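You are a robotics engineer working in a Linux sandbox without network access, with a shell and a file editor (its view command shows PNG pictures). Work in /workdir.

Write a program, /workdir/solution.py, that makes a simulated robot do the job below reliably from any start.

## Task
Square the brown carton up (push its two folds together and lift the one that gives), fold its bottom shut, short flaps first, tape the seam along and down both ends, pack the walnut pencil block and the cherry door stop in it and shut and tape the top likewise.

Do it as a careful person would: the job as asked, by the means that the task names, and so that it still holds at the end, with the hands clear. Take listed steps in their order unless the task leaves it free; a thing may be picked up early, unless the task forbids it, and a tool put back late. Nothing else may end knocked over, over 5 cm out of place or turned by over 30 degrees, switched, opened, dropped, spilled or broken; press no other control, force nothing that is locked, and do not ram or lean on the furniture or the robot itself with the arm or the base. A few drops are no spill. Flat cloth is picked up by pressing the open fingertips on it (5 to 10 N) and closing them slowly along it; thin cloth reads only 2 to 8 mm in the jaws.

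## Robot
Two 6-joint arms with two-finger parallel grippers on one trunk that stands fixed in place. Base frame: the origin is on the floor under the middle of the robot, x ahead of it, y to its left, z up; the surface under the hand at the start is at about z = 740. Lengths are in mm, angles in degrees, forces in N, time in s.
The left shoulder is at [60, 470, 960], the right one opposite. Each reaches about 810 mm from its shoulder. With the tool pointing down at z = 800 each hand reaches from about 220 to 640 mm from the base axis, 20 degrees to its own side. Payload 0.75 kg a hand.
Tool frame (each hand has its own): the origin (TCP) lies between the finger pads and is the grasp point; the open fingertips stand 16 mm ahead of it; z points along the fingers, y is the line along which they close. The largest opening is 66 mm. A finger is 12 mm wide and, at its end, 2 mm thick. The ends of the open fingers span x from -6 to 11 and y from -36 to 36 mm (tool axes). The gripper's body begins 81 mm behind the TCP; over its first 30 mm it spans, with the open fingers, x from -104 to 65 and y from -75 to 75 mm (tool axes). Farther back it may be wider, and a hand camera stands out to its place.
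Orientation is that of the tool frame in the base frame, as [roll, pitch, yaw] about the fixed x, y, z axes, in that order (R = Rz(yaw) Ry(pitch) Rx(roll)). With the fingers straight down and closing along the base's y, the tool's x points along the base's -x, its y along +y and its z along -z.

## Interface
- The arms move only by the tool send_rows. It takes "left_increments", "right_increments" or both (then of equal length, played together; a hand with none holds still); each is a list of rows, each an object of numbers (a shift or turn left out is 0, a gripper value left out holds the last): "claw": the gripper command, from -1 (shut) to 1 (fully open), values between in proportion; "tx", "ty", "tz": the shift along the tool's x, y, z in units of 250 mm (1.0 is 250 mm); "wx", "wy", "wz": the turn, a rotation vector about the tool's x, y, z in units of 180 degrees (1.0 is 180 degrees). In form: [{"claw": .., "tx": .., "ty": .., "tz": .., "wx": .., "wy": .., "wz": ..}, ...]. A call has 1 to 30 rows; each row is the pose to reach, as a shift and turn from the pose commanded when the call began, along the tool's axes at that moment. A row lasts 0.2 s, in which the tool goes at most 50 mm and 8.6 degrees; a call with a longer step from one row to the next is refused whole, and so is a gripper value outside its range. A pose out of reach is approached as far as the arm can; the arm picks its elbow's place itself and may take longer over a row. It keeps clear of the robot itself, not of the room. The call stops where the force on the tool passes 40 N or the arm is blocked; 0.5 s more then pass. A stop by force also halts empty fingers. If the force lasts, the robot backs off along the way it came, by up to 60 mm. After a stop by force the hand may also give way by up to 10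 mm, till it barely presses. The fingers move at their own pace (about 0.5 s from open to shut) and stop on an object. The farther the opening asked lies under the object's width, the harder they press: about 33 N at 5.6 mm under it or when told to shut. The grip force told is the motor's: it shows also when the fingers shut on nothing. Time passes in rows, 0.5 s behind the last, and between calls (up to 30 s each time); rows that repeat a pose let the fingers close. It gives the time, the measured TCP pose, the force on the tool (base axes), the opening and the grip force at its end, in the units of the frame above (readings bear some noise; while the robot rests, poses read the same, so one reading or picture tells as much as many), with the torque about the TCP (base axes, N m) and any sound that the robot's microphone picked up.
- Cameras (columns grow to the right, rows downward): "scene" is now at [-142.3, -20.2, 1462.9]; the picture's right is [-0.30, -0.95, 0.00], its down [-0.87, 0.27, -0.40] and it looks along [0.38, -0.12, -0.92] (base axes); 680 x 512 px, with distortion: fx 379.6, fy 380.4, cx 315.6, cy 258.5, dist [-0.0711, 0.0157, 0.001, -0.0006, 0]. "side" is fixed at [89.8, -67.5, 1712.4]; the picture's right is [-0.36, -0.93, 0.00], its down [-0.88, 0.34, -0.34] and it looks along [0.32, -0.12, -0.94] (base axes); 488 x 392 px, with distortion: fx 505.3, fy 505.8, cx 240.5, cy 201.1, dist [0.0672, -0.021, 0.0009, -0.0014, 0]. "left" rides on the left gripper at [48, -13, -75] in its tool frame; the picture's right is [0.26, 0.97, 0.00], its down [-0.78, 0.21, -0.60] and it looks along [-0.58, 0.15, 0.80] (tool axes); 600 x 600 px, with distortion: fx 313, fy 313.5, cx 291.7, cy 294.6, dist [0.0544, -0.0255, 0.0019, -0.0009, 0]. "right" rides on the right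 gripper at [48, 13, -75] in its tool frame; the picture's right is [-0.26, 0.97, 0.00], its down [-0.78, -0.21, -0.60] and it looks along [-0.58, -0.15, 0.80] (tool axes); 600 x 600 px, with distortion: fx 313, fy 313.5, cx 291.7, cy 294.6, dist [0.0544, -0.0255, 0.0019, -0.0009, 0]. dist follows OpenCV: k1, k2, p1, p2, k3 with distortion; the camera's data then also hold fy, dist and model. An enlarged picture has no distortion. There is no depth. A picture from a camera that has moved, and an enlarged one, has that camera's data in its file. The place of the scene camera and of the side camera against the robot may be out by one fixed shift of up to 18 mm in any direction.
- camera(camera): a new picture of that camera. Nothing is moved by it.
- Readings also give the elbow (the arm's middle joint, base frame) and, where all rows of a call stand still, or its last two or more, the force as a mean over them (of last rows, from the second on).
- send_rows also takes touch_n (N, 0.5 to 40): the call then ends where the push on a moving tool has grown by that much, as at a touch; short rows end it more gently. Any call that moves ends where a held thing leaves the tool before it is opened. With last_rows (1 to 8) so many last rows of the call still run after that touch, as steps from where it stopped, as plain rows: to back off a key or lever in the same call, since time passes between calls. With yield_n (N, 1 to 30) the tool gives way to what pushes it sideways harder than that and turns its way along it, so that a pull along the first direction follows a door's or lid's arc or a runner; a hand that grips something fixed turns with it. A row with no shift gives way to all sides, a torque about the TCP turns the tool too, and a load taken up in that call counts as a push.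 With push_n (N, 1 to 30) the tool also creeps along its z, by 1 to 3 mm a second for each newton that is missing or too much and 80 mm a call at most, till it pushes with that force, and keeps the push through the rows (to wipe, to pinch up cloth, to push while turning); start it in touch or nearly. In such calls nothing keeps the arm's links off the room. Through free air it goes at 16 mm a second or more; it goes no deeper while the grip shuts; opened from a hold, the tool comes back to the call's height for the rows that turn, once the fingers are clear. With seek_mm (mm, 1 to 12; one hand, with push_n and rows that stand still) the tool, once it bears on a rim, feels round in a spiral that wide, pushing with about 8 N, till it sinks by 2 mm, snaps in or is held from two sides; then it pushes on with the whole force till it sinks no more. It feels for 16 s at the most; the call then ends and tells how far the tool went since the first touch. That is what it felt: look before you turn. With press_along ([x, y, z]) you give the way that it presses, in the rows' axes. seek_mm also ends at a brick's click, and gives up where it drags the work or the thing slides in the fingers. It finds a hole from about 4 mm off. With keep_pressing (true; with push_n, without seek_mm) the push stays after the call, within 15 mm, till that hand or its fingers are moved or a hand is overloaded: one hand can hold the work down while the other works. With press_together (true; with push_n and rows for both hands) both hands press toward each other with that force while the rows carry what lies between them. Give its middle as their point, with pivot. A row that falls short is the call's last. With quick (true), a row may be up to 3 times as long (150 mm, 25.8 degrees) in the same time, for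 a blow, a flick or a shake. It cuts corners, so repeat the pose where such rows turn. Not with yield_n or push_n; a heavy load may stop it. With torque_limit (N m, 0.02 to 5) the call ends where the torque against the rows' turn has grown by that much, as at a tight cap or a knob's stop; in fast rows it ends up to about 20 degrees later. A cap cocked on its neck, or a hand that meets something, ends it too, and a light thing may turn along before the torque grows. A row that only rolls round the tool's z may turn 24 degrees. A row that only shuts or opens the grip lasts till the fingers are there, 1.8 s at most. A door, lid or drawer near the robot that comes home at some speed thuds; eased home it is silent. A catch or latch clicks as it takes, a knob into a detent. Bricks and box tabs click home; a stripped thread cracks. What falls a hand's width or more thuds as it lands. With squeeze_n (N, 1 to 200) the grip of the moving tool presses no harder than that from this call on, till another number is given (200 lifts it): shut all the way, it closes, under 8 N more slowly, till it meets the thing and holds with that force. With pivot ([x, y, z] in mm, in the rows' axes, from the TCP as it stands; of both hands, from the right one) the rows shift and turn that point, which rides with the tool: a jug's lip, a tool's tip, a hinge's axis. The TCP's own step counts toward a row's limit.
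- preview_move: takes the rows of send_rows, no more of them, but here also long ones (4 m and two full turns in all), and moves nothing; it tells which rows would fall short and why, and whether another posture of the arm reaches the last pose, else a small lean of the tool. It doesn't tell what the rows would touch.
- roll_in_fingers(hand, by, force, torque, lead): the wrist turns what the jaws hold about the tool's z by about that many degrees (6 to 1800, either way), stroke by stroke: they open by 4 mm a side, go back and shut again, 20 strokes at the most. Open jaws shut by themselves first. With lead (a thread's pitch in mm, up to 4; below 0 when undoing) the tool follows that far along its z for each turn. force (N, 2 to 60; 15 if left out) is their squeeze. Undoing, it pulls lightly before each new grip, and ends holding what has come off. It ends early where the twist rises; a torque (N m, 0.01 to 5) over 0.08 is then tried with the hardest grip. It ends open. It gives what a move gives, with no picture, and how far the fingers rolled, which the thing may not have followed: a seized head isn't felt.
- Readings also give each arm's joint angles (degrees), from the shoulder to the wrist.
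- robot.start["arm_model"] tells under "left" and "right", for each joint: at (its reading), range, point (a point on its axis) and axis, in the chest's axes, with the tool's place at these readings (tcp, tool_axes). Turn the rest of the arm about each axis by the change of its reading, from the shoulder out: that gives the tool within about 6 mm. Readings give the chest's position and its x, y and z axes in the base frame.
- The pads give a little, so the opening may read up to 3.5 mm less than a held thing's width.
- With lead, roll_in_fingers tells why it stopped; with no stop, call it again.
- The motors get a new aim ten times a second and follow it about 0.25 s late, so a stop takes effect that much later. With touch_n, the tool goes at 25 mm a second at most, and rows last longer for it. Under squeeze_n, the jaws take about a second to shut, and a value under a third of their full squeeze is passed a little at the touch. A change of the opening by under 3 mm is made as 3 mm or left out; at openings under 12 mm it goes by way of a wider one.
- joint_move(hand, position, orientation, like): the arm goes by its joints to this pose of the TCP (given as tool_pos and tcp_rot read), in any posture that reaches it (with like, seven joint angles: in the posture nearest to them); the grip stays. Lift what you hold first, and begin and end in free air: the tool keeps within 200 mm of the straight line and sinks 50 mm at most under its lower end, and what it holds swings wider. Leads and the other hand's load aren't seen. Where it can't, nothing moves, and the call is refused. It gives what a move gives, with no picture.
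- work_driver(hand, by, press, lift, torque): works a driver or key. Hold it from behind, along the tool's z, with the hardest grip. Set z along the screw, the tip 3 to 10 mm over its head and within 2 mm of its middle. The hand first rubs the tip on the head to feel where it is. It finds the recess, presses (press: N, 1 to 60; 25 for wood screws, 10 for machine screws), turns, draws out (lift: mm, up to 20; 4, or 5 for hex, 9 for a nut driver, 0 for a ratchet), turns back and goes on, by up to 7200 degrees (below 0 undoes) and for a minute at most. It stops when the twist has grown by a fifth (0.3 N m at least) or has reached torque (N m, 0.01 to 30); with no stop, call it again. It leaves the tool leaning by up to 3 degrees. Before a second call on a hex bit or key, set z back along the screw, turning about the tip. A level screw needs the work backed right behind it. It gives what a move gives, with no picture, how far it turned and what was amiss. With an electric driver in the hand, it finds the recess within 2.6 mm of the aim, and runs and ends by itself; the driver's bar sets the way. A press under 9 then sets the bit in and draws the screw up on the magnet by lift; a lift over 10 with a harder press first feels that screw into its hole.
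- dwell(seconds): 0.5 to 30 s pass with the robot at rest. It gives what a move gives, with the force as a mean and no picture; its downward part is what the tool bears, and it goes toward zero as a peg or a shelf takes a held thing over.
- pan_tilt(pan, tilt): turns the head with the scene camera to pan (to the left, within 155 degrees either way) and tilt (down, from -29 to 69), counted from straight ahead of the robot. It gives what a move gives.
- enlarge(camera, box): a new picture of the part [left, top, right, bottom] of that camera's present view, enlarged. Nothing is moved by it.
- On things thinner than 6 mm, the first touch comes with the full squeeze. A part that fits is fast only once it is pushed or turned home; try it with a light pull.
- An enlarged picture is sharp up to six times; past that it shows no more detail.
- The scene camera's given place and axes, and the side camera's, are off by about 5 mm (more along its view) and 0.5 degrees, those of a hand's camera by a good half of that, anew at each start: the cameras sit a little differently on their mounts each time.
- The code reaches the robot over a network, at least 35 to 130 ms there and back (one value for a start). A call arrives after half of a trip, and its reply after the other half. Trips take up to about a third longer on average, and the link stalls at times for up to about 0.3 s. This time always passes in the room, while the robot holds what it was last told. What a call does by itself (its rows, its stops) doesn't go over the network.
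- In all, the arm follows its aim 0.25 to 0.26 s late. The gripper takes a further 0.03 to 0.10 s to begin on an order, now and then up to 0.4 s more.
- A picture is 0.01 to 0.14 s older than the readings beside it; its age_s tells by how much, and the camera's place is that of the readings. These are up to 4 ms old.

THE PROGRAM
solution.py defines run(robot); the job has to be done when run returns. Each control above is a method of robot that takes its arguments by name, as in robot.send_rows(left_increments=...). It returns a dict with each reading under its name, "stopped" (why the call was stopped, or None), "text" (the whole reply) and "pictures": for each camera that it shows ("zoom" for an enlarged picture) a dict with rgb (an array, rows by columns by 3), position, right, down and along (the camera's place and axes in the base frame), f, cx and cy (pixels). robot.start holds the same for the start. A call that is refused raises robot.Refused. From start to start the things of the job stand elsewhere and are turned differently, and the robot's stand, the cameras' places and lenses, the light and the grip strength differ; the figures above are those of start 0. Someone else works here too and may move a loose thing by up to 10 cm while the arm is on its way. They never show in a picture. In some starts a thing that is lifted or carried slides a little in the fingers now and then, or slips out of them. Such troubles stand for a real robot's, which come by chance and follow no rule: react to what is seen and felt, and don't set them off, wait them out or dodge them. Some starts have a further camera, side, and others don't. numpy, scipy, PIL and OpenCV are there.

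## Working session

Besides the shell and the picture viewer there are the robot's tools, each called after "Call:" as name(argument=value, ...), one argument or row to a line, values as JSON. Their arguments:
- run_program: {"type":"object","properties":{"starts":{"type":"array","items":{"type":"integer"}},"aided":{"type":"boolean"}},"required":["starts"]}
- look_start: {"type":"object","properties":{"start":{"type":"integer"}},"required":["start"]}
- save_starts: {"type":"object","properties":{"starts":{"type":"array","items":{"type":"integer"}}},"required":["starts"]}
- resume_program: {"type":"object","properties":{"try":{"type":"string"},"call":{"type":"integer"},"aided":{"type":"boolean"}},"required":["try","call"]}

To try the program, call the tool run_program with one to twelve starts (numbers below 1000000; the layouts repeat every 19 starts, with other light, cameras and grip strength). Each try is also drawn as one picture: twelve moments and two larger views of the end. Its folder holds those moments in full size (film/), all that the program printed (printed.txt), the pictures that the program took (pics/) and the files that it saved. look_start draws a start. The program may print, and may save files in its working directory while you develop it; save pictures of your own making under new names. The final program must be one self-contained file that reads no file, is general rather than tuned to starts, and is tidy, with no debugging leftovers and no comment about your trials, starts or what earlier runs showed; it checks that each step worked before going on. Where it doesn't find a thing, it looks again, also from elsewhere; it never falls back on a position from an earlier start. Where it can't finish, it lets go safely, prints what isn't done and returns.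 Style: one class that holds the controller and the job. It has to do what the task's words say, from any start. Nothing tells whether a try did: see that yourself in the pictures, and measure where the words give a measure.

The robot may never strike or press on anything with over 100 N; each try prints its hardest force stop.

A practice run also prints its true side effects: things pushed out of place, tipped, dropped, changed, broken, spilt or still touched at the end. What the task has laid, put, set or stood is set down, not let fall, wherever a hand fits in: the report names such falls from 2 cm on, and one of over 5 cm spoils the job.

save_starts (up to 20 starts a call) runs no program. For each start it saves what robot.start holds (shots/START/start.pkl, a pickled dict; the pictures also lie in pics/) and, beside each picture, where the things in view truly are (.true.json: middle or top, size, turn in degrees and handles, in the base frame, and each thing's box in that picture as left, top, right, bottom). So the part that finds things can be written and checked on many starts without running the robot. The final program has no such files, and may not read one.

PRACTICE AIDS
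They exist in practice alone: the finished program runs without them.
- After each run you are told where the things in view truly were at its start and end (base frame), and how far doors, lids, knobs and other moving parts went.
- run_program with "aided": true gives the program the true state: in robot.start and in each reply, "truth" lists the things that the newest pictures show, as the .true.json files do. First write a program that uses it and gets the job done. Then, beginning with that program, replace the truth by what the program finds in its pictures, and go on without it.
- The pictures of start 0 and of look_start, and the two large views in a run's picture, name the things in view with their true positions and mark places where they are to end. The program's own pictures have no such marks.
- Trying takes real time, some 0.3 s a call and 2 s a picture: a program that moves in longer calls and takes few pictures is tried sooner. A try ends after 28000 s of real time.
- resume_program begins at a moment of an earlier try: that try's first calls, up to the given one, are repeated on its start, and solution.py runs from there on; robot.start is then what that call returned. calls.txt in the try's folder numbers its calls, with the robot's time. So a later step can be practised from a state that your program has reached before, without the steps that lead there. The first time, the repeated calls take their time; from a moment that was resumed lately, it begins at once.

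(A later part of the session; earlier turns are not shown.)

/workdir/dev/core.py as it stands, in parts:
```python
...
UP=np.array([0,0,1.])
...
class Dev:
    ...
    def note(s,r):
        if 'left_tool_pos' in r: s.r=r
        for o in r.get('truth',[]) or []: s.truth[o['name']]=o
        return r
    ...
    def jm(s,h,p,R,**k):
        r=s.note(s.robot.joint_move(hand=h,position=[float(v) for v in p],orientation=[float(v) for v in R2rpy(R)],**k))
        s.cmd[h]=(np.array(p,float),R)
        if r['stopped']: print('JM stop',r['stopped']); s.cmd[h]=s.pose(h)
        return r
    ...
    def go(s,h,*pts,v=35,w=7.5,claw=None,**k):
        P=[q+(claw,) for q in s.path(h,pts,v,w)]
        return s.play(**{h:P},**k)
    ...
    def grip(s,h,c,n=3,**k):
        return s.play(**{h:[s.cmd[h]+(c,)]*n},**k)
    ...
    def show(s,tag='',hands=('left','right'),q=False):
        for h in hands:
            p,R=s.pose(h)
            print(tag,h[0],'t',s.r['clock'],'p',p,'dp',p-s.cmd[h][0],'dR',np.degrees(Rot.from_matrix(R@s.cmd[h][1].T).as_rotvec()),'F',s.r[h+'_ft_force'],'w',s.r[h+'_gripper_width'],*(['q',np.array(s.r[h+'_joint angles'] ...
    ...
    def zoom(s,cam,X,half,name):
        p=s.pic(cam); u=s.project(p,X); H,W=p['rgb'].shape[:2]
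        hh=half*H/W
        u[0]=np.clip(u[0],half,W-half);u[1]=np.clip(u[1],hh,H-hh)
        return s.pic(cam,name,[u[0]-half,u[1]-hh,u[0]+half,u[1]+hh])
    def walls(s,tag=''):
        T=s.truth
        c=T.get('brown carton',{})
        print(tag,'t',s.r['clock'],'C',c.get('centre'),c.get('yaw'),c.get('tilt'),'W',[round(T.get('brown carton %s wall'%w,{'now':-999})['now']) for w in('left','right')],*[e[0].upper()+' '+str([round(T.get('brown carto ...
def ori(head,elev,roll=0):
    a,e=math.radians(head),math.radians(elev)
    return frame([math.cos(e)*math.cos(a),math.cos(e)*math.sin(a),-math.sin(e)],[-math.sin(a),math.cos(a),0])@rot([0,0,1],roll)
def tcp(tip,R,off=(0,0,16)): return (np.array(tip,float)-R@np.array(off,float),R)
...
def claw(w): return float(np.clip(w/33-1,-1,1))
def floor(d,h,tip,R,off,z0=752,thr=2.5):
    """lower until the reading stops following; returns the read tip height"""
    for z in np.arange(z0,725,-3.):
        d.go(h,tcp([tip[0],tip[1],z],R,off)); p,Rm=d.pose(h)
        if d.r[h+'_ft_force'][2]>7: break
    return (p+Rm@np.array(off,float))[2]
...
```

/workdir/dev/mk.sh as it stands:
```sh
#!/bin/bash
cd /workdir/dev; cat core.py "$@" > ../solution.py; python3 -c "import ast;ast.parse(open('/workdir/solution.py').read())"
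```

View /tmp/m.png

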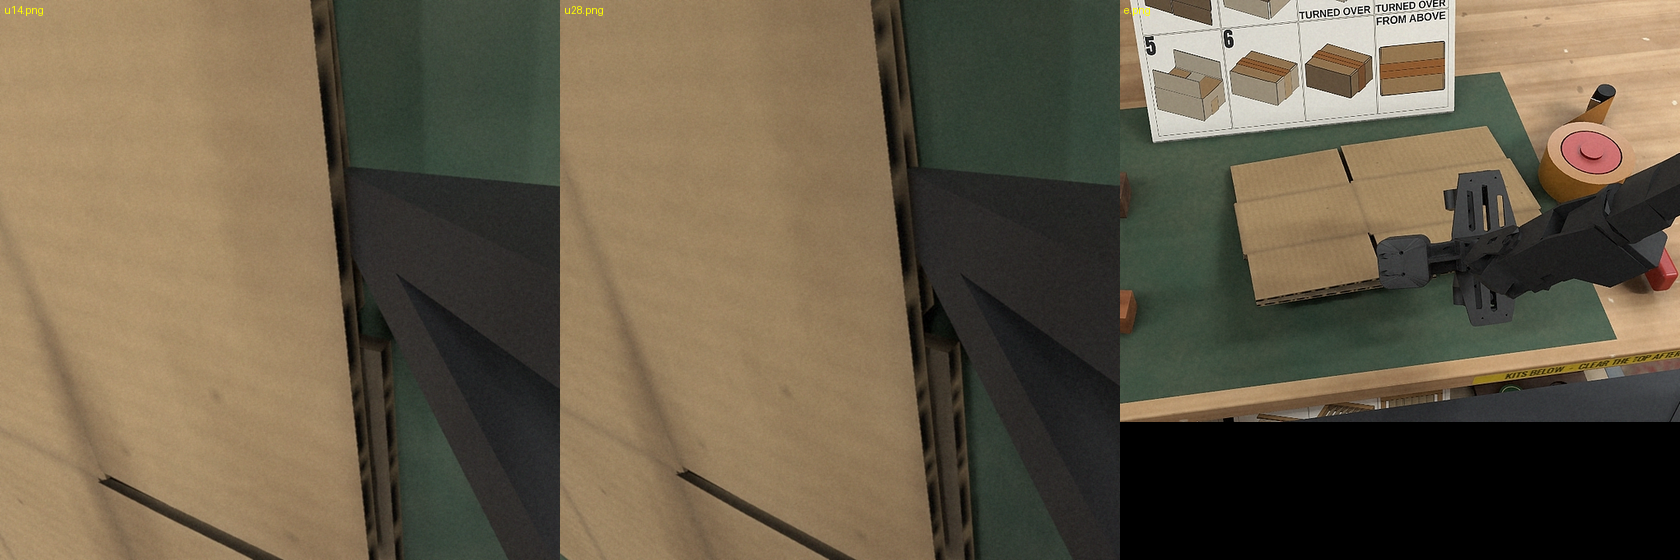

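```bash
cd /workdir/dev; cat > e6.py <<'EOF'
def run(robot):
    d=Dev(robot)
    d.note(robot.pan_tilt(pan=-8,tilt=55))
    d.jm('left',[330,300,950],ori(-45,70))
    c=np.array(d.truth['brown carton']['centre']); x=c[0]
    d.jm('right',[x,-200,850],ori(90,70)); d.grip('right',claw(66)); 
    d.go('right',[x,-200,775],[x,-200,767],v=15)
    d.go('right',[x-50,-90,767],v=10)
    d.go('right',[x-50,-90,880]); d.walls()
    c=np.array(d.truth['brown carton']['centre']); a=math.radians(d.truth['brown carton']['yaw']); u=np.array([math.cos(a),math.sin(a),0]); c[2]=0
    w=np.array([-u[1],u[0],0]); hd=math.degrees(a)+90
    def P(s,t,z): return c+(s-105)*u+t*w+z*UP
    RL=ori(hd-90,55); 
    d.jm('left',*tcp(P(150,136,830),RL,(8,0,16))); d.grip('left',-1)
    d.go('left',tcp(P(150,136,760),RL,(8,0,16)),v=20); z=floor(d,'left',P(150,136,0),RL,(8,0,16)); d.show('L',['left'])
    R=ori(hd,45,-90); off=(3,-34*np.sign(R[2,1]),16); s=228
    d.jm('right',*tcp(P(s,-138,830),R,off)); d.show('',['right'],True)
    d.go('right',tcp(P(s,-138,760),R,off),v=20)
    z=floor(d,'right',P(s,-138,0),R,off); print(z)
    d.go('right',tcp(P(s,-138,z+8),R,off)); d.show('up',['right'])
    for k,dz in ((-120,8),(-110,10),(-100,12),(-90,14),(-80,14),(-70,14),(-60,14),(-50,14),(-40,14)):
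        d.go('right',tcp(P(s,k,z+dz),R,off),v=3); d.show('in',['right']); d.walls()
        if k in(-100,-80,-60): d.zoom('right',P(s,k,750),160,'u%d'%-k)
        if d.r['stopped']: break
    d.zoom('scene',P(180,0,760),130,'e')
    d.go('right',tcp(P(s,-150,z+20),R,off),v=8); d.walls()
EOF
./mk.sh e6.py
```

```text
(no output)
```

Call:
run_program(
  starts=[15],
  aided=true,
)

```text
start 15: the program crashed; ended at 14 s after 8 calls; force stops 0; side effects: none; picture: runs/013_start15/film.png
truly, at the start (base frame, mm): brown carton middle [445.0, -130.0, 742.0], turned -90.0 degrees; walnut pencil block middle [553.0, 168.0, 759.0], turned -99.0 degrees; brown carton inside top [400.0, -130.0, 818.0], turned -90.0 degrees; cherry door stop middle [381.0, 168.0, 757.0], turned 78.0 degrees; brown carton left bottom flap middle [360.0, -100.0, 748.0], turned to 0.0 degrees (shut 90.0, open 0.0); brown carton front bottom flap middle [356.0, -130.0, 742.0], turned to 0.0 degrees (shut 90.0, open 0.0); brown carton left wall middle [445.0, -100.0, 748.0], turned to 2.0 degrees (shut 90.0, open 0.0); brown carton back bottom flap middle [356.0, -280.0, 751.0], turned to 0.0 degrees (shut 90.0, open 0.0); brown carton back wall middle [445.0, -280.0, 751.0], turned to 178.0 degrees (shut 90.0, open 0.0); brown carton right bottom flap middle [360.0, -310.0, 744.0], turned to -0.0 degrees (shut 90.0, open 0.0); brown carton left top flap middle [530.0, -100.0, 748.0], turned to 0.0 degrees (shut 90.0, open 0.0); brown carton front top flap middle [534.0, -130.0, 742.0], turned to 0.0 degrees (shut 90.0, open 0.0); brown carton right wall middle [445.0, -310.0, 744.0], turned to 2.0 degrees (shut 90.0, open 0.0); brown carton back top flap middle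 [534.0, -280.0, 751.0], turned to 0.0 degrees (shut 90.0, open 0.0); red tape gun middle [465.0, -480.0, 769.0], turned 0.0 degrees; carton leaflet middle [745.0, -130.0, 873.0], turned -90.0 degrees
truly, at the end (base frame, mm): brown carton middle [417.0, -36.0, 742.0], turned -96.0 degrees; walnut pencil block middle [553.0, 168.0, 759.0], turned -99.0 degrees; brown carton inside top [373.0, -32.0, 818.0], turned -96.0 degrees; cherry door stop middle [381.0, 168.0, 757.0], turned 78.0 degrees; brown carton back wall middle [403.0, -186.0, 751.0], turned to 178.0 degrees (shut 90.0, open 0.0); brown carton left wall middle [420.0, -6.0, 748.0], turned to 2.0 degrees (shut 90.0, open 0.0); brown carton front bottom flap middle [329.0, -28.0, 742.0], turned to 0.0 degrees (shut 90.0, open 0.0); brown carton back bottom flap middle [314.0, -177.0, 751.0], turned to 0.0 degrees (shut 90.0, open 0.0); brown carton left bottom flap middle [336.0, 2.0, 748.0], turned to 0.0 degrees (shut 90.0, open 0.0); brown carton right wall middle [400.0, -216.0, 744.0], turned to 2.0 degrees (shut 90.0, open 0.0); brown carton front top flap middle [506.0, -45.0, 742.0], turned to 0.0 degrees (shut 90.0, open 0.0); brown carton right bottom flap middle [315.0, -207.0, 744.0], turned to -0.0 degrees (shut 90.0, open 0.0); brown carton back top flap middle [491.0, -194.0, 751.0], turned to 0.0 degrees (shut 90.0, open 0.0); brown carton left top flap middle [505.0, -15.0, 748.0], turned to 0.0 degrees (shut 90.0, open 0.0); carton leaflet middle [745.0, -130.0, 873.0], turned -90.0 degrees; blue buffing cloth middle [651.0, 405.0, 758.0], its own corners [[542.0, 376.0, 741.0], [650.0, 402.0, 741.0], [771.0, 472.0, 741.0], [674.0, 341.0, 741.0]], 26% lying open
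truly, parts that move: brown carton left bottom flap turns from 90 (shut) to 0 (open) degrees: 0 at the start, 0 to 0 on the way, 0 at the end; brown carton front bottom flap turns from 90 (shut) to 0 (open) degrees: 0 at the start, 0 to 0 on the way, 0 at the end; brown carton left wall turns from 90 (shut) to 0 (open) degrees: 2 at the start, 2 to 2 on the way, 2 at the end; brown carton back bottom flap turns from 90 (shut) to 0 (open) degrees: 0 at the start, 0 to 0 on the way, 0 at the end; brown carton back wall turns from 90 (shut) to 0 (open) degrees: 178 at the start, 178 to 178 on the way, 178 at the end; brown carton right bottom flap turns from 90 (shut) to 0 (open) degrees: -0 at the start, -0 to -0 on the way, -0 at the end; brown carton left top flap turns from 90 (shut) to 0 (open) degrees: 0 at the start, 0 to 0 on the way, 0 at the end; brown carton front top flap turns from 90 (shut) to 0 (open) degrees: 0 at the start, 0 to 0 on the way, 0 at the end
 t 13.5 C [417.0, -36.0, 742.0] -96.0 0 W [2, 2] B [0, 0, 0, 0] T [0, -999, 0, 0]
Traceback (most recent call last):
  File "solution.py", line 173, in run
    d.jm('left',*tcp(P(150,136,830),RL,(8,0,16))); d.grip('left',-1)
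    ~~~~^^^^^^^^^^^^^^^^^^^^^^^^^^^^^^^^^^^^^^^^^
  File "solution.py", line 36, in jm
    r=s.note(s.robot.joint_move(hand=h,position=[float(v) for v in p],orientation=[float(v) for v in R2rpy(R)],**k))
             ~~~~~~~~~~~~~~~~~~^^^^^^^^^^^^^^^^^^^^^^^^^^^^^^^^^^^^^^^^^^^^^^^^^^^^^^^^^^^^^^^^^^^^^^^^^^^^^^^^^^^^
Refused: it found no way there; nothing moved
```

```bash
cd /workdir/dev; sed -i 's/RL=ori(hd-90,55); /RL=ori(-50,42)/; s/P(150,136,/P(140,136,/g' e6.py; ./mk.sh e6.py
```

```text
(no output)
```

Call:
run_program(
  starts=[15],
  aided=true,
)

```text
start 15: the program crashed; ended at 14 s after 8 calls; force stops 0; side effects: none; picture: runs/014_start15/film.png
truly, at the start (base frame, mm): brown carton middle [445.0, -130.0, 742.0], turned -90.0 degrees; walnut pencil block middle [553.0, 168.0, 759.0], turned -99.0 degrees; brown carton inside top [400.0, -130.0, 818.0], turned -90.0 degrees; cherry door stop middle [381.0, 168.0, 757.0], turned 78.0 degrees; brown carton left bottom flap middle [360.0, -100.0, 748.0], turned to 0.0 degrees (shut 90.0, open 0.0); brown carton front bottom flap middle [356.0, -130.0, 742.0], turned to 0.0 degrees (shut 90.0, open 0.0); brown carton left wall middle [445.0, -100.0, 748.0], turned to 2.0 degrees (shut 90.0, open 0.0); brown carton back bottom flap middle [356.0, -280.0, 751.0], turned to 0.0 degrees (shut 90.0, open 0.0); brown carton back wall middle [445.0, -280.0, 751.0], turned to 178.0 degrees (shut 90.0, open 0.0); brown carton right bottom flap middle [360.0, -310.0, 744.0], turned to -0.0 degrees (shut 90.0, open 0.0); brown carton left top flap middle [530.0, -100.0, 748.0], turned to 0.0 degrees (shut 90.0, open 0.0); brown carton front top flap middle [534.0, -130.0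, 742.0], turned to 0.0 degrees (shut 90.0, open 0.0); brown carton right wall middle [445.0, -310.0, 744.0], turned to 2.0 degrees (shut 90.0, open 0.0); brown carton back top flap middle [534.0, -280.0, 751.0], turned to 0.0 degrees (shut 90.0, open 0.0); red tape gun middle [465.0, -480.0, 769.0], turned 0.0 degrees; carton leaflet middle [745.0, -130.0, 873.0], turned -90.0 degrees
truly, at the end (base frame, mm): brown carton middle [417.0, -38.0, 742.0], turned -96.0 degrees; walnut pencil block middle [553.0, 168.0, 759.0], turned -99.0 degrees; brown carton inside top [373.0, -33.0, 818.0], turned -96.0 degrees; cherry door stop middle [381.0, 168.0, 757.0], turned 78.0 degrees; brown carton back wall middle [401.0, -187.0, 751.0], turned to 178.0 degrees (shut 90.0, open 0.0); brown carton left wall middle [420.0, -8.0, 748.0], turned to 2.0 degrees (shut 90.0, open 0.0); brown carton front bottom flap middle [329.0, -28.0, 742.0], turned to 0.0 degrees (shut 90.0, open 0.0); brown carton back bottom flap middle [313.0, -177.0, 751.0], turned to 0.0 degrees (shut 90.0, open 0.0); brown carton left bottom flap middle [336.0, 1.0, 748.0], turned to 0.0 degrees (shut 90.0, open 0.0); brown carton right wall middle [398.0, -217.0, 744.0], turned to 2.0 degrees (shut 90.0, open 0.0); brown carton front top flap middle [505.0, -47.0, 742.0], turned to 0.0 degrees (shut 90.0, open 0.0); brown carton right bottom flap middle [313.0, -208.0, 744.0], turned to -0.0 degrees (shut 90.0, open 0.0); brown carton left top flap middle [505.0, -17.0, 748.0], turned to 0.0 degrees (shut 90.0, open 0.0); brown carton back top flap middle [489.0, -196.0, 751.0], turned to 0.0 degrees (shut 90.0, open 0.0); carton leaflet middle [745.0, -130.0, 873.0], turned -90.0 degrees; blue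 buffing cloth middle [651.0, 405.0, 758.0], its own corners [[542.0, 376.0, 741.0], [650.0, 402.0, 741.0], [771.0, 472.0, 741.0], [674.0, 341.0, 741.0]], 26% lying open
truly, parts that move: brown carton left bottom flap turns from 90 (shut) to 0 (open) degrees: 0 at the start, 0 to 0 on the way, 0 at the end; brown carton front bottom flap turns from 90 (shut) to 0 (open) degrees: 0 at the start, 0 to 0 on the way, 0 at the end; brown carton left wall turns from 90 (shut) to 0 (open) degrees: 2 at the start, 2 to 2 on the way, 2 at the end; brown carton back bottom flap turns from 90 (shut) to 0 (open) degrees: 0 at the start, 0 to 0 on the way, 0 at the end; brown carton back wall turns from 90 (shut) to 0 (open) degrees: 178 at the start, 178 to 178 on the way, 178 at the end; brown carton right bottom flap turns from 90 (shut) to 0 (open) degrees: -0 at the start, -0 to -0 on the way, -0 at the end; brown carton left top flap turns from 90 (shut) to 0 (open) degrees: 0 at the start, 0 to 0 on the way, 0 at the end; brown carton front top flap turns from 90 (shut) to 0 (open) degrees: 0 at the start, 0 to 0 on the way, 0 at the end
 t 13.5 C [417.0, -38.0, 742.0] -96.0 0 W [2, 2] B [0, 0, 0, 0] T [0, -999, 0, 0]
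Traceback (most recent call last):
  File "solution.py", line 173, in run
    d.jm('left',*tcp(P(140,136,830),RL,(8,0,16))); d.grip('left',-1)
    ~~~~^^^^^^^^^^^^^^^^^^^^^^^^^^^^^^^^^^^^^^^^^
  File "solution.py", line 36, in jm
    r=s.note(s.robot.joint_move(hand=h,position=[float(v) for v in p],orientation=[float(v) for v in R2rpy(R)],**k))
             ~~~~~~~~~~~~~~~~~~^^^^^^^^^^^^^^^^^^^^^^^^^^^^^^^^^^^^^^^^^^^^^^^^^^^^^^^^^^^^^^^^^^^^^^^^^^^^^^^^^^^^
Refused: it found no way there; nothing moved
```

```bash
cd /workdir/dev; sed -i "s/d.go('right',\[x-50,-90,880\]); d.walls()/d.go('right',[x-50,-90,880],[x-80,-300,900]); d.walls()/" e6.py; ./mk.sh e6.py
```

```text
(no output)
```

Call:
run_program(
  starts=[15],
  aided=true,
)

```text
start 15: the program ran to its end; ended at 55 s after 45 calls; force stops 0; side effects: order left top is still touched; picture: runs/015_start15/film.png
truly, at the start (base frame, mm): brown carton middle [445.0, -130.0, 742.0], turned -90.0 degrees; walnut pencil block middle [553.0, 168.0, 759.0], turned -99.0 degrees; brown carton inside top [400.0, -130.0, 818.0], turned -90.0 degrees; cherry door stop middle [381.0, 168.0, 757.0], turned 78.0 degrees; brown carton left bottom flap middle [360.0, -100.0, 748.0], turned to 0.0 degrees (shut 90.0, open 0.0); brown carton front bottom flap middle [356.0, -130.0, 742.0], turned to 0.0 degrees (shut 90.0, open 0.0); brown carton left wall middle [445.0, -100.0, 748.0], turned to 2.0 degrees (shut 90.0, open 0.0); brown carton back bottom flap middle [356.0, -280.0, 751.0], turned to 0.0 degrees (shut 90.0, open 0.0); brown carton back wall middle [445.0, -280.0, 751.0], turned to 178.0 degrees (shut 90.0, open 0.0); brown carton right bottom flap middle [360.0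, -310.0, 744.0], turned to -0.0 degrees (shut 90.0, open 0.0); brown carton left top flap middle [530.0, -100.0, 748.0], turned to 0.0 degrees (shut 90.0, open 0.0); brown carton front top flap middle [534.0, -130.0, 742.0], turned to 0.0 degrees (shut 90.0, open 0.0); brown carton right wall middle [445.0, -310.0, 744.0], turned to 2.0 degrees (shut 90.0, open 0.0); brown carton back top flap middle [534.0, -280.0, 751.0], turned to 0.0 degrees (shut 90.0, open 0.0); red tape gun middle [465.0, -480.0, 769.0], turned 0.0 degrees; carton leaflet middle [745.0, -130.0, 873.0], turned -90.0 degrees
truly, at the end (base frame, mm): brown carton middle [418.0, -37.0, 742.0], turned -95.0 degrees; walnut pencil block middle [553.0, 168.0, 759.0], turned -99.0 degrees; brown carton inside top [373.0, -33.0, 819.0], turned -95.0 degrees; cherry door stop middle [381.0, 168.0, 757.0], turned 78.0 degrees; brown carton front top flap middle [506.0, -46.0, 742.0], turned to -0.0 degrees (shut 90.0, open 0.0); brown carton left top flap middle [505.0, -15.0, 748.0], turned to 0.5 degrees (shut 90.0, open 0.0); brown carton back top flap middle [492.0, -195.0, 751.0], turned to 0.0 degrees (shut 90.0, open 0.0); brown carton left wall middle [420.0, -7.0, 748.0], turned to 2.0 degrees (shut 90.0, open 0.0); brown carton back bottom flap middle [315.0, -178.0, 751.0], turned to 0.0 degrees (shut 90.0, open 0.0); brown carton back wall middle [403.0, -186.0, 751.0], turned to 178.0 degrees (shut 90.0, open 0.0); brown carton right bottom flap middle [316.0, -208.0, 744.0], turned to -0.0 degrees (shut 90.0, open 0.0); carton leaflet middle [745.0, -130.0, 873.0], turned -90.0 degrees; brown carton right wall middle [400.0, -217.0, 744.0], turned to 2.0 degrees (shut 90.0, open 0.0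); brown carton front bottom flap middle [329.0, -29.0, 742.0], turned to 0.0 degrees (shut 90.0, open 0.0); brown carton left bottom flap middle [336.0, 1.0, 748.0], turned to 0.0 degrees (shut 90.0, open 0.0); louvre vent kit board middle [600.0, -130.0, 383.0], turned -90.0 degrees
truly, parts that move: brown carton left bottom flap turns from 90 (shut) to 0 (open) degrees: 0 at the start, 0 to 0 on the way, 0 at the end; brown carton front bottom flap turns from 90 (shut) to 0 (open) degrees: 0 at the start, 0 to 0 on the way, 0 at the end; brown carton left wall turns from 90 (shut) to 0 (open) degrees: 2 at the start, 2 to 2 on the way, 2 at the end; brown carton back bottom flap turns from 90 (shut) to 0 (open) degrees: 0 at the start, 0 to 0 on the way, 0 at the end; brown carton back wall turns from 90 (shut) to 0 (open) degrees: 178 at the start, 178 to 178 on the way, 178 at the end; brown carton right bottom flap turns from 90 (shut) to 0 (open) degrees: -0 at the start, -0 to -0 on the way, -0 at the end; brown carton left top flap turns from 90 (shut) to 0 (open) degrees: 0 at the start, 0 to 0.5 on the way, 0.5 at the end; brown carton front top flap turns from 90 (shut) to 0 (open) degrees: 0 at the start, 0 to 0 on the way, -0 at the end
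 t 15.0 C [418.0, -37.0, 742.0] -96.0 0 W [2, 2] B [0, 0, 0, 0] T [0, -999, 0, 0]
L l t 24.6 p [543.9 -78.5 764.5] dp [-1.5  2.5  7.8] dR [-0.4  0.1  0.3] F [3.0, -2.8, 8.8] w 0.0
 r t 27.0 p [ 279.4 -148.6  860.2] dp [-1.5 -5.4 -5.2] dR [-1.   0.7 -0.1] F [-1.2, -1.9, 0.7] w 66.0 q [ 77.  18. 120. -59.  54.  34.]
798.9797035546254
up r t 36.4 p [ 279.2 -147.1  901.6] dp [-1.7 -3.9 59.3] dR [-2.   0.7  0.2] F [-0.1, 0.9, -2.4] w 66.0
in r t 38.2 p [ 295.6 -149.8  904.1] dp [-3.2 -4.7 61.8] dR [-1.8  0.9 -0.2] F [-0.4, -0.4, -1.5] w 66.0
 t 38.2 C [418.0, -37.0, 742.0] -96.0 0 W [2, 2] B [0, 0, 0, 0] T [0, -999, 0, 0]
in r t 39.5 p [ 305.9 -150.3  906.7] dp [-2.8 -4.1 62.4] dR [-1.6  0.9 -0.1] F [-1.2, -0.7, 0.0] w 66.0
 t 39.5 C [418.0, -37.0, 742.0] -96.0 0 W [2, 2] B [0, 0, 0, 0] T [0, -999, 0, 0]
in r t 41.0 p [ 315.7 -150.2  910.2] dp [-3.  -3.  63.9] dR [-1.5  0.9 -0.1] F [-0.1, -0.8, -0.1] w 66.0
 t 41.0 C [418.0, -37.0, 742.0] -95.0 0 W [2, 2] B [0, 0, 0, 0] T [0, -999, 0, 0]
in r t 43.0 p [ 325.9 -152.1  912.1] dp [-2.7 -3.8 63.8] dR [-1.3  0.8 -0.2] F [-0.9, -2.7, -0.2] w 66.0
 t 43.0 C [418.0, -37.0, 742.0] -95.0 0 W [2, 2] B [0, 0, 0, 0] T [0, -999, 0, 0]
in r t 44.4 p [ 334.9 -152.4  914.4] dp [-3.7 -3.1 66.1] dR [-1.   0.7 -0.2] F [-1.2, -1.9, 1.2] w 66.0
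 t 44.4 C [418.0, -37.0, 742.0] -95.0 0 W [2, 2] B [0, 0, 0, 0] T [0, -999, 0, 0]
in r t 46.4 p [ 345.4 -153.4  915.6] dp [-3.1 -3.  67.3] dR [-0.9  0.8 -0.1] F [-1.6, -2.4, 0.9] w 66.0
 t 46.4 C [418.0, -37.0, 742.0] -95.0 0 W [2, 2] B [0, 0, 0, 0] T [0, -999, 0, 0]
in r t 47.8 p [ 355.3 -154.4  915.2] dp [-3.1 -3.  66.9] dR [-0.9  0.8 -0.2] F [-0.7, -2.8, 0.4] w 66.0
 t 47.8 C [418.0, -37.0, 742.0] -95.0 0 W [2, 2] B [0, 0, 0, 0] T [0, -999, 0, 0]
in r t 49.7 p [ 365.3 -155.   915.2] dp [-3.1 -2.6 66.9] dR [-1.   0.8 -0.2] F [-1.2, -1.8, 0.9] w 66.0
 t 49.7 C [418.0, -37.0, 742.0] -95.0 0 W [2, 2] B [0, 0, 0, 0] T [0, -999, 0, 0]
in r t 51.1 p [ 374.5 -156.9  915.1] dp [-3.8 -3.4 66.8] dR [-0.9  0.9 -0.2] F [-1.9, -2.5, 0.4] w 66.0
 t 51.1 C [418.0, -37.0, 742.0] -95.0 0 W [2, 2] B [0, 0, 0, 0] T [0, -999, 0, 0]
 t 55.0 C [418.0, -37.0, 742.0] -95.0 0 W [2, 2] B [0, 0, 0, 0] T [0, -999, 0, 0]
```

```bash
cd /workdir; ls; ls dev runs; cat dev/core.py; cat dev/mk.sh
```

```text
dev
pics
runs
shots
solution.py
start0
dev:
core.py
e1.py
e2.py
e3.py
e4.py
e5.py
e6.py
fitk.py
mk.sh
mont.py
rect.py
toolview.py

runs:
002_start4
003_start14
004_start14
005_start14
006_start15
007_start15
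008_start15
009_start14
010_start14
011_start14
012_start15
013_start15
014_start15
015_start15
import math, json, pickle
import numpy as np
import cv2
from PIL import Image
from scipy.spatial.transform import Rotation as Rot, Slerp

def unit(v):
    v=np.asarray(v,float); return v/np.linalg.norm(v)
def rpy2R(a): return Rot.from_euler('xyz',a,degrees=True).as_matrix()
def R2rpy(R): return Rot.from_matrix(R).as_euler('xyz',degrees=True)
def rot(axis,deg): return Rot.from_rotvec(unit(axis)*math.radians(deg)).as_matrix()
def frame(z,y=None,x=None):
    z=unit(z)
    if y is not None:
        y=np.asarray(y,float); y=unit(y-z*(y@z)); x=np.cross(y,z)
    else:
        x=np.asarray(x,float); x=unit(x-z*(x@z)); y=np.cross(z,x)
    return np.column_stack([x,y,z])
DOWN=frame([0,0,-1],[0,1,0])
UP=np.array([0,0,1.])
np.set_printoptions(precision=1,suppress=True,linewidth=200)

class Dev:
    def __init__(s,robot):
        s.robot=robot; s.r=robot.start; s.truth={}
        s.cmd={}
        s.note(robot.start)
        for h in('left','right'): s.cmd[h]=s.pose(h)
        s.n=0
    def note(s,r):
        if 'left_tool_pos' in r: s.r=r
        for o in r.get('truth',[]) or []: s.truth[o['name']]=o
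        return r
    def pose(s,h): return np.array(s.r[h+'_tool_pos'],float),rpy2R(s.r[h+'_tcp_rot'])
    def jm(s,h,p,R,**k):
        r=s.note(s.robot.joint_move(hand=h,position=[float(v) for v in p],orientation=[float(v) for v in R2rpy(R)],**k))
        s.cmd[h]=(np.array(p,float),R)
        if r['stopped']: print('JM stop',r['stopped']); s.cmd[h]=s.pose(h)
        return r
    def play(s,left=None,right=None,claw=None,**k):
        """left/right: lists of (p,R[,claw]) absolute rows"""
        paths={h:v for h,v in(('left',left),('right',right)) if v}
        n=max(len(v) for v in paths.values())
        for h in paths: paths[h]=list(paths[h])+[paths[h][-1]]*(n-len(paths[h]))
        for i in range(0,n,30):
            a={}
            for h,v in paths.items():
                p0,R0=s.cmd[h]; rows=[]
                for q in v[i:i+30]:
                    t=R0.T@(q[0]-p0)/250; w=Rot.from_matrix(R0.T@q[1]).as_rotvec()/math.pi
                    row=dict(tx=t[0],ty=t[1],tz=t[2],wx=w[0],wy=w[1],wz=w[2])
                    if len(q)>2 and q[2] is not None: row['claw']=q[2]
                    rows.append({a_:float(b) for a_,b in row.items()})
                a[h+'_increments']=rows
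            r=s.note(s.robot.send_rows(**a,**k))
            if not r['stopped'] and 'push_n' not in k and 'yield_n' not in k:
                for h,v in paths.items():
                    q=v[min(i+29,n-1)]
                    open('log.jsonl','a').write(json.dumps(dict(h=h,p=list(map(float,q[0])),R=q[1].tolist(),q=joints(r,h).tolist(),F=r[h+'_ft_force'],M=r[h+'_moment']))+'\n')
            if r['stopped']:
                print('STOP',r['stopped'][:90])
                for h in paths: s.cmd[h]=s.pose(h)
                return r
            for h,v in paths.items(): s.cmd[h]=(np.array(v[min(i+29,n-1)][0],float),v[min(i+29,n-1)][1])
        return r
    def line(s,a,b,v=35,w=7.5,n=None):
        d=np.linalg.norm(np.asarray(b[0])-a[0]); rv=Rot.from_matrix(a[1].T@b[1]).as_rotvec()
        n=n or max(1,math.ceil(d/v),math.ceil(math.degrees(np.linalg.norm(rv))/w))
        return [(a[0]+(np.asarray(b[0])-a[0])*t,a[1]@Rot.from_rotvec(rv*t).as_matrix()) for t in np.arange(1,n+1)/n]
    def path(s,h,pts,v=35,w=7.5):
        out=[];a=s.cmd[h]
        for b in pts:
            if not isinstance(b,tuple): b=(b,a[1])
            b=(np.array(b[0],float),b[1])
            out+=s.line(a,b,v,w); a=b
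        return out
    def go(s,h,*pts,v=35,w=7.5,claw=None,**k):
        P=[q+(claw,) for q in s.path(h,pts,v,w)]
        return s.play(**{h:P},**k)
    def go2(s,L,Rr,v=35,w=7.5,claw=None,**k):
        if not isinstance(L,tuple): L=(L,s.cmd['left'][1])
        if not isinstance(Rr,tuple): Rr=(Rr,s.cmd['right'][1])
        n=max(len(s.line(s.cmd['left'],L,v,w)),len(s.line(s.cmd['right'],Rr,v,w)))
        return s.play(left=[q+(claw,) for q in s.line(s.cmd['left'],L,n=n)],right=[q+(claw,) for q in s.line(s.cmd['right'],Rr,n=n)],**k)
    def grip(s,h,c,n=3,**k):
        return s.play(**{h:[s.cmd[h]+(c,)]*n},**k)
    def pic(s,cam,name=None,box=None):
        r=s.robot.camera(camera=cam) if box is None else s.robot.enlarge(camera=cam,box=[int(b) for b in box])
        s.note(r)
        p=list(r['pictures'].values())[0]
        if name:
            Image.fromarray(p['rgb']).save(name+'.png')
            json.dump(dict({k:(v.tolist() if hasattr(v,'tolist') else v) for k,v in p.items() if k!='rgb'},truth=r.get('truth'),read={k:v for k,v in s.r.items() if k.startswith(('left_','right_'))}),open(name+'.json','w'))
        return p
    def show(s,tag='',hands=('left','right'),q=False):
        for h in hands:
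            p,R=s.pose(h)
            print(tag,h[0],'t',s.r['clock'],'p',p,'dp',p-s.cmd[h][0],'dR',np.degrees(Rot.from_matrix(R@s.cmd[h][1].T).as_rotvec()),'F',s.r[h+'_ft_force'],'w',s.r[h+'_gripper_width'],*(['q',np.array(s.r[h+'_joint angles'])[[0,1,3,4,5,6]].round()] if q else []))
    def project(s,p,X):
        d=np.asarray(X,float)-p['position']; z=d@p['along']
        return np.array([p['cx']+p['f']*(d@p['right'])/z,p['cy']+p['f']*(d@p['down'])/z])
    def zoom(s,cam,X,half,name):
        p=s.pic(cam); u=s.project(p,X); H,W=p['rgb'].shape[:2]
        hh=half*H/W
        u[0]=np.clip(u[0],half,W-half);u[1]=np.clip(u[1],hh,H-hh)
        return s.pic(cam,name,[u[0]-half,u[1]-hh,u[0]+half,u[1]+hh])
    def walls(s,tag=''):
        T=s.truth
        c=T.get('brown carton',{})
        print(tag,'t',s.r['clock'],'C',c.get('centre'),c.get('yaw'),c.get('tilt'),'W',[round(T.get('brown carton %s wall'%w,{'now':-999})['now']) for w in('left','right')],*[e[0].upper()+' '+str([round(T.get('brown carton %s %s flap'%(w,e),{'now':-999})['now']) for w in('left','right','front','back')]) for e in('bottom','top')])
def ori(head,elev,roll=0):
    a,e=math.radians(head),math.radians(elev)
    return frame([math.cos(e)*math.cos(a),math.cos(e)*math.sin(a),-math.sin(e)],[-math.sin(a),math.cos(a),0])@rot([0,0,1],roll)
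def tcp(tip,R,off=(0,0,16)): return (np.array(tip,float)-R@np.array(off,float),R)
def camR(h):
    sg=1 if h=='right' else -1
    Rc=np.column_stack([[-0.26*sg,0.97,0],[-0.78,-0.21*sg,-0.6],[-0.58,-0.15*sg,0.8]]); U,_,V=np.linalg.svd(Rc)
    return U@V,np.array([48,13*sg,-75.])
def peek(d,h,target,R,dist,name,half=60,ray=(0.1,0,1)):
    Rc,pc=camR(h)
    p=np.array(target,float)-R@(pc+unit(ray)*dist)
    d.jm(h,p+[0,0,40],R); d.go(h,p); d.show(name,[h]); return d.zoom(h,target,half,name)
def claw(w): return float(np.clip(w/33-1,-1,1))
def floor(d,h,tip,R,off,z0=752,thr=2.5):
    """lower until the reading stops following; returns the read tip height"""
    for z in np.arange(z0,725,-3.):
        d.go(h,tcp([tip[0],tip[1],z],R,off)); p,Rm=d.pose(h)
        if d.r[h+'_ft_force'][2]>7: break
    return (p+Rm@np.array(off,float))[2]
def Ry(a): c,s=math.cos(a),math.sin(a); return np.array([[c,0,s],[0,1,0],[-s,0,c]])
def Rz(a): c,s=math.cos(a),math.sin(a); return np.array([[c,-s,0],[s,c,0],[0,0,1]])
def Rx(a): c,s=math.cos(a),math.sin(a); return np.array([[1,0,0],[0,c,-s],[0,s,c]])
SH={'left':np.array([60,470,960.]),'right':np.array([60,-470,960.])}
MIR={'left':np.array([-1,1,1,-1,1,-1.]),'right':np.ones(6)}
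TOOL=np.array([[0,0,1],[0,1,0],[-1,0,0.]])
def fk(h,q):
    a=np.radians(np.asarray(q,float)*MIR[h]); S=SH[h]
    R1=Rz(a[0]); R2=R1@Ry(a[1]); E=S+R2@[60,0,300]; R3=R2@Ry(a[2]-math.pi/2); W=E+R3@[300,0,0]
    R4=R3@Rx(a[3]); R5=R4@Ry(a[4]); R6=R5@Rx(a[5]); P=W+R6@[200,0,0]
    ax=np.array([UP,R1[:,1],R1[:,1],R3[:,0],R4[:,1],R5[:,0]])*MIR[h][:,None]; pt=np.array([S,S,E,W,W,W])
    J=np.vstack([np.cross(ax,P-pt).T,ax.T])
    return P,R6@TOOL,J,pt
def ik(h,p,R,near=None):
    W=np.asarray(p,float)-200*R[:,2]-SH[h]; a0=math.atan2(W[1],W[0]); r=math.hypot(W[0],W[1]); D=math.hypot(r,W[2]); L=math.hypot(60,300)
    if D>L+299.5 or D<60: return None
    up=math.atan2(r,W[2])-math.acos((L*L+D*D-300**2)/(2*L*D)); a1=up-math.atan2(60,300)
    a2=math.atan2(r-L*math.sin(up),W[2]-L*math.cos(up))-a1
    M=(Rz(a0)@Ry(a1+a2-math.pi/2)).T@R@TOOL.T
    b=math.acos(np.clip(M[0,0],-1,1)); out=[]
    for sg in(1,-1):
        out.append(np.degrees([a0,a1,a2,math.atan2(sg*M[1,0],-sg*M[2,0]),sg*b,math.atan2(sg*M[0,1],sg*M[0,2])])*MIR[h])
    return out[0] if near is None else min(out,key=lambda q:np.abs(q-near)[3:].sum())
def joints(r,h): return np.array(r[h+'_joint angles'])[[0,1,3,4,5,6]]
KQ=np.array([95,400,200,40,90,25.])
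def give(h,p,R,F,near):
    """pose to command so that the tool at (p,R) pushes with F"""
    q=ik(h,p,R,near); J=fk(h,q)[2]
    P,Rn,_,_=fk(h,q+np.degrees(J[:3].T@np.asarray(F,float)/1000/KQ))
    return P,Rn
#!/bin/bash
cd /workdir/dev; cat core.py "$@" > ../solution.py; python3 -c "import ast;ast.parse(open('/workdir/solution.py').read())"
```

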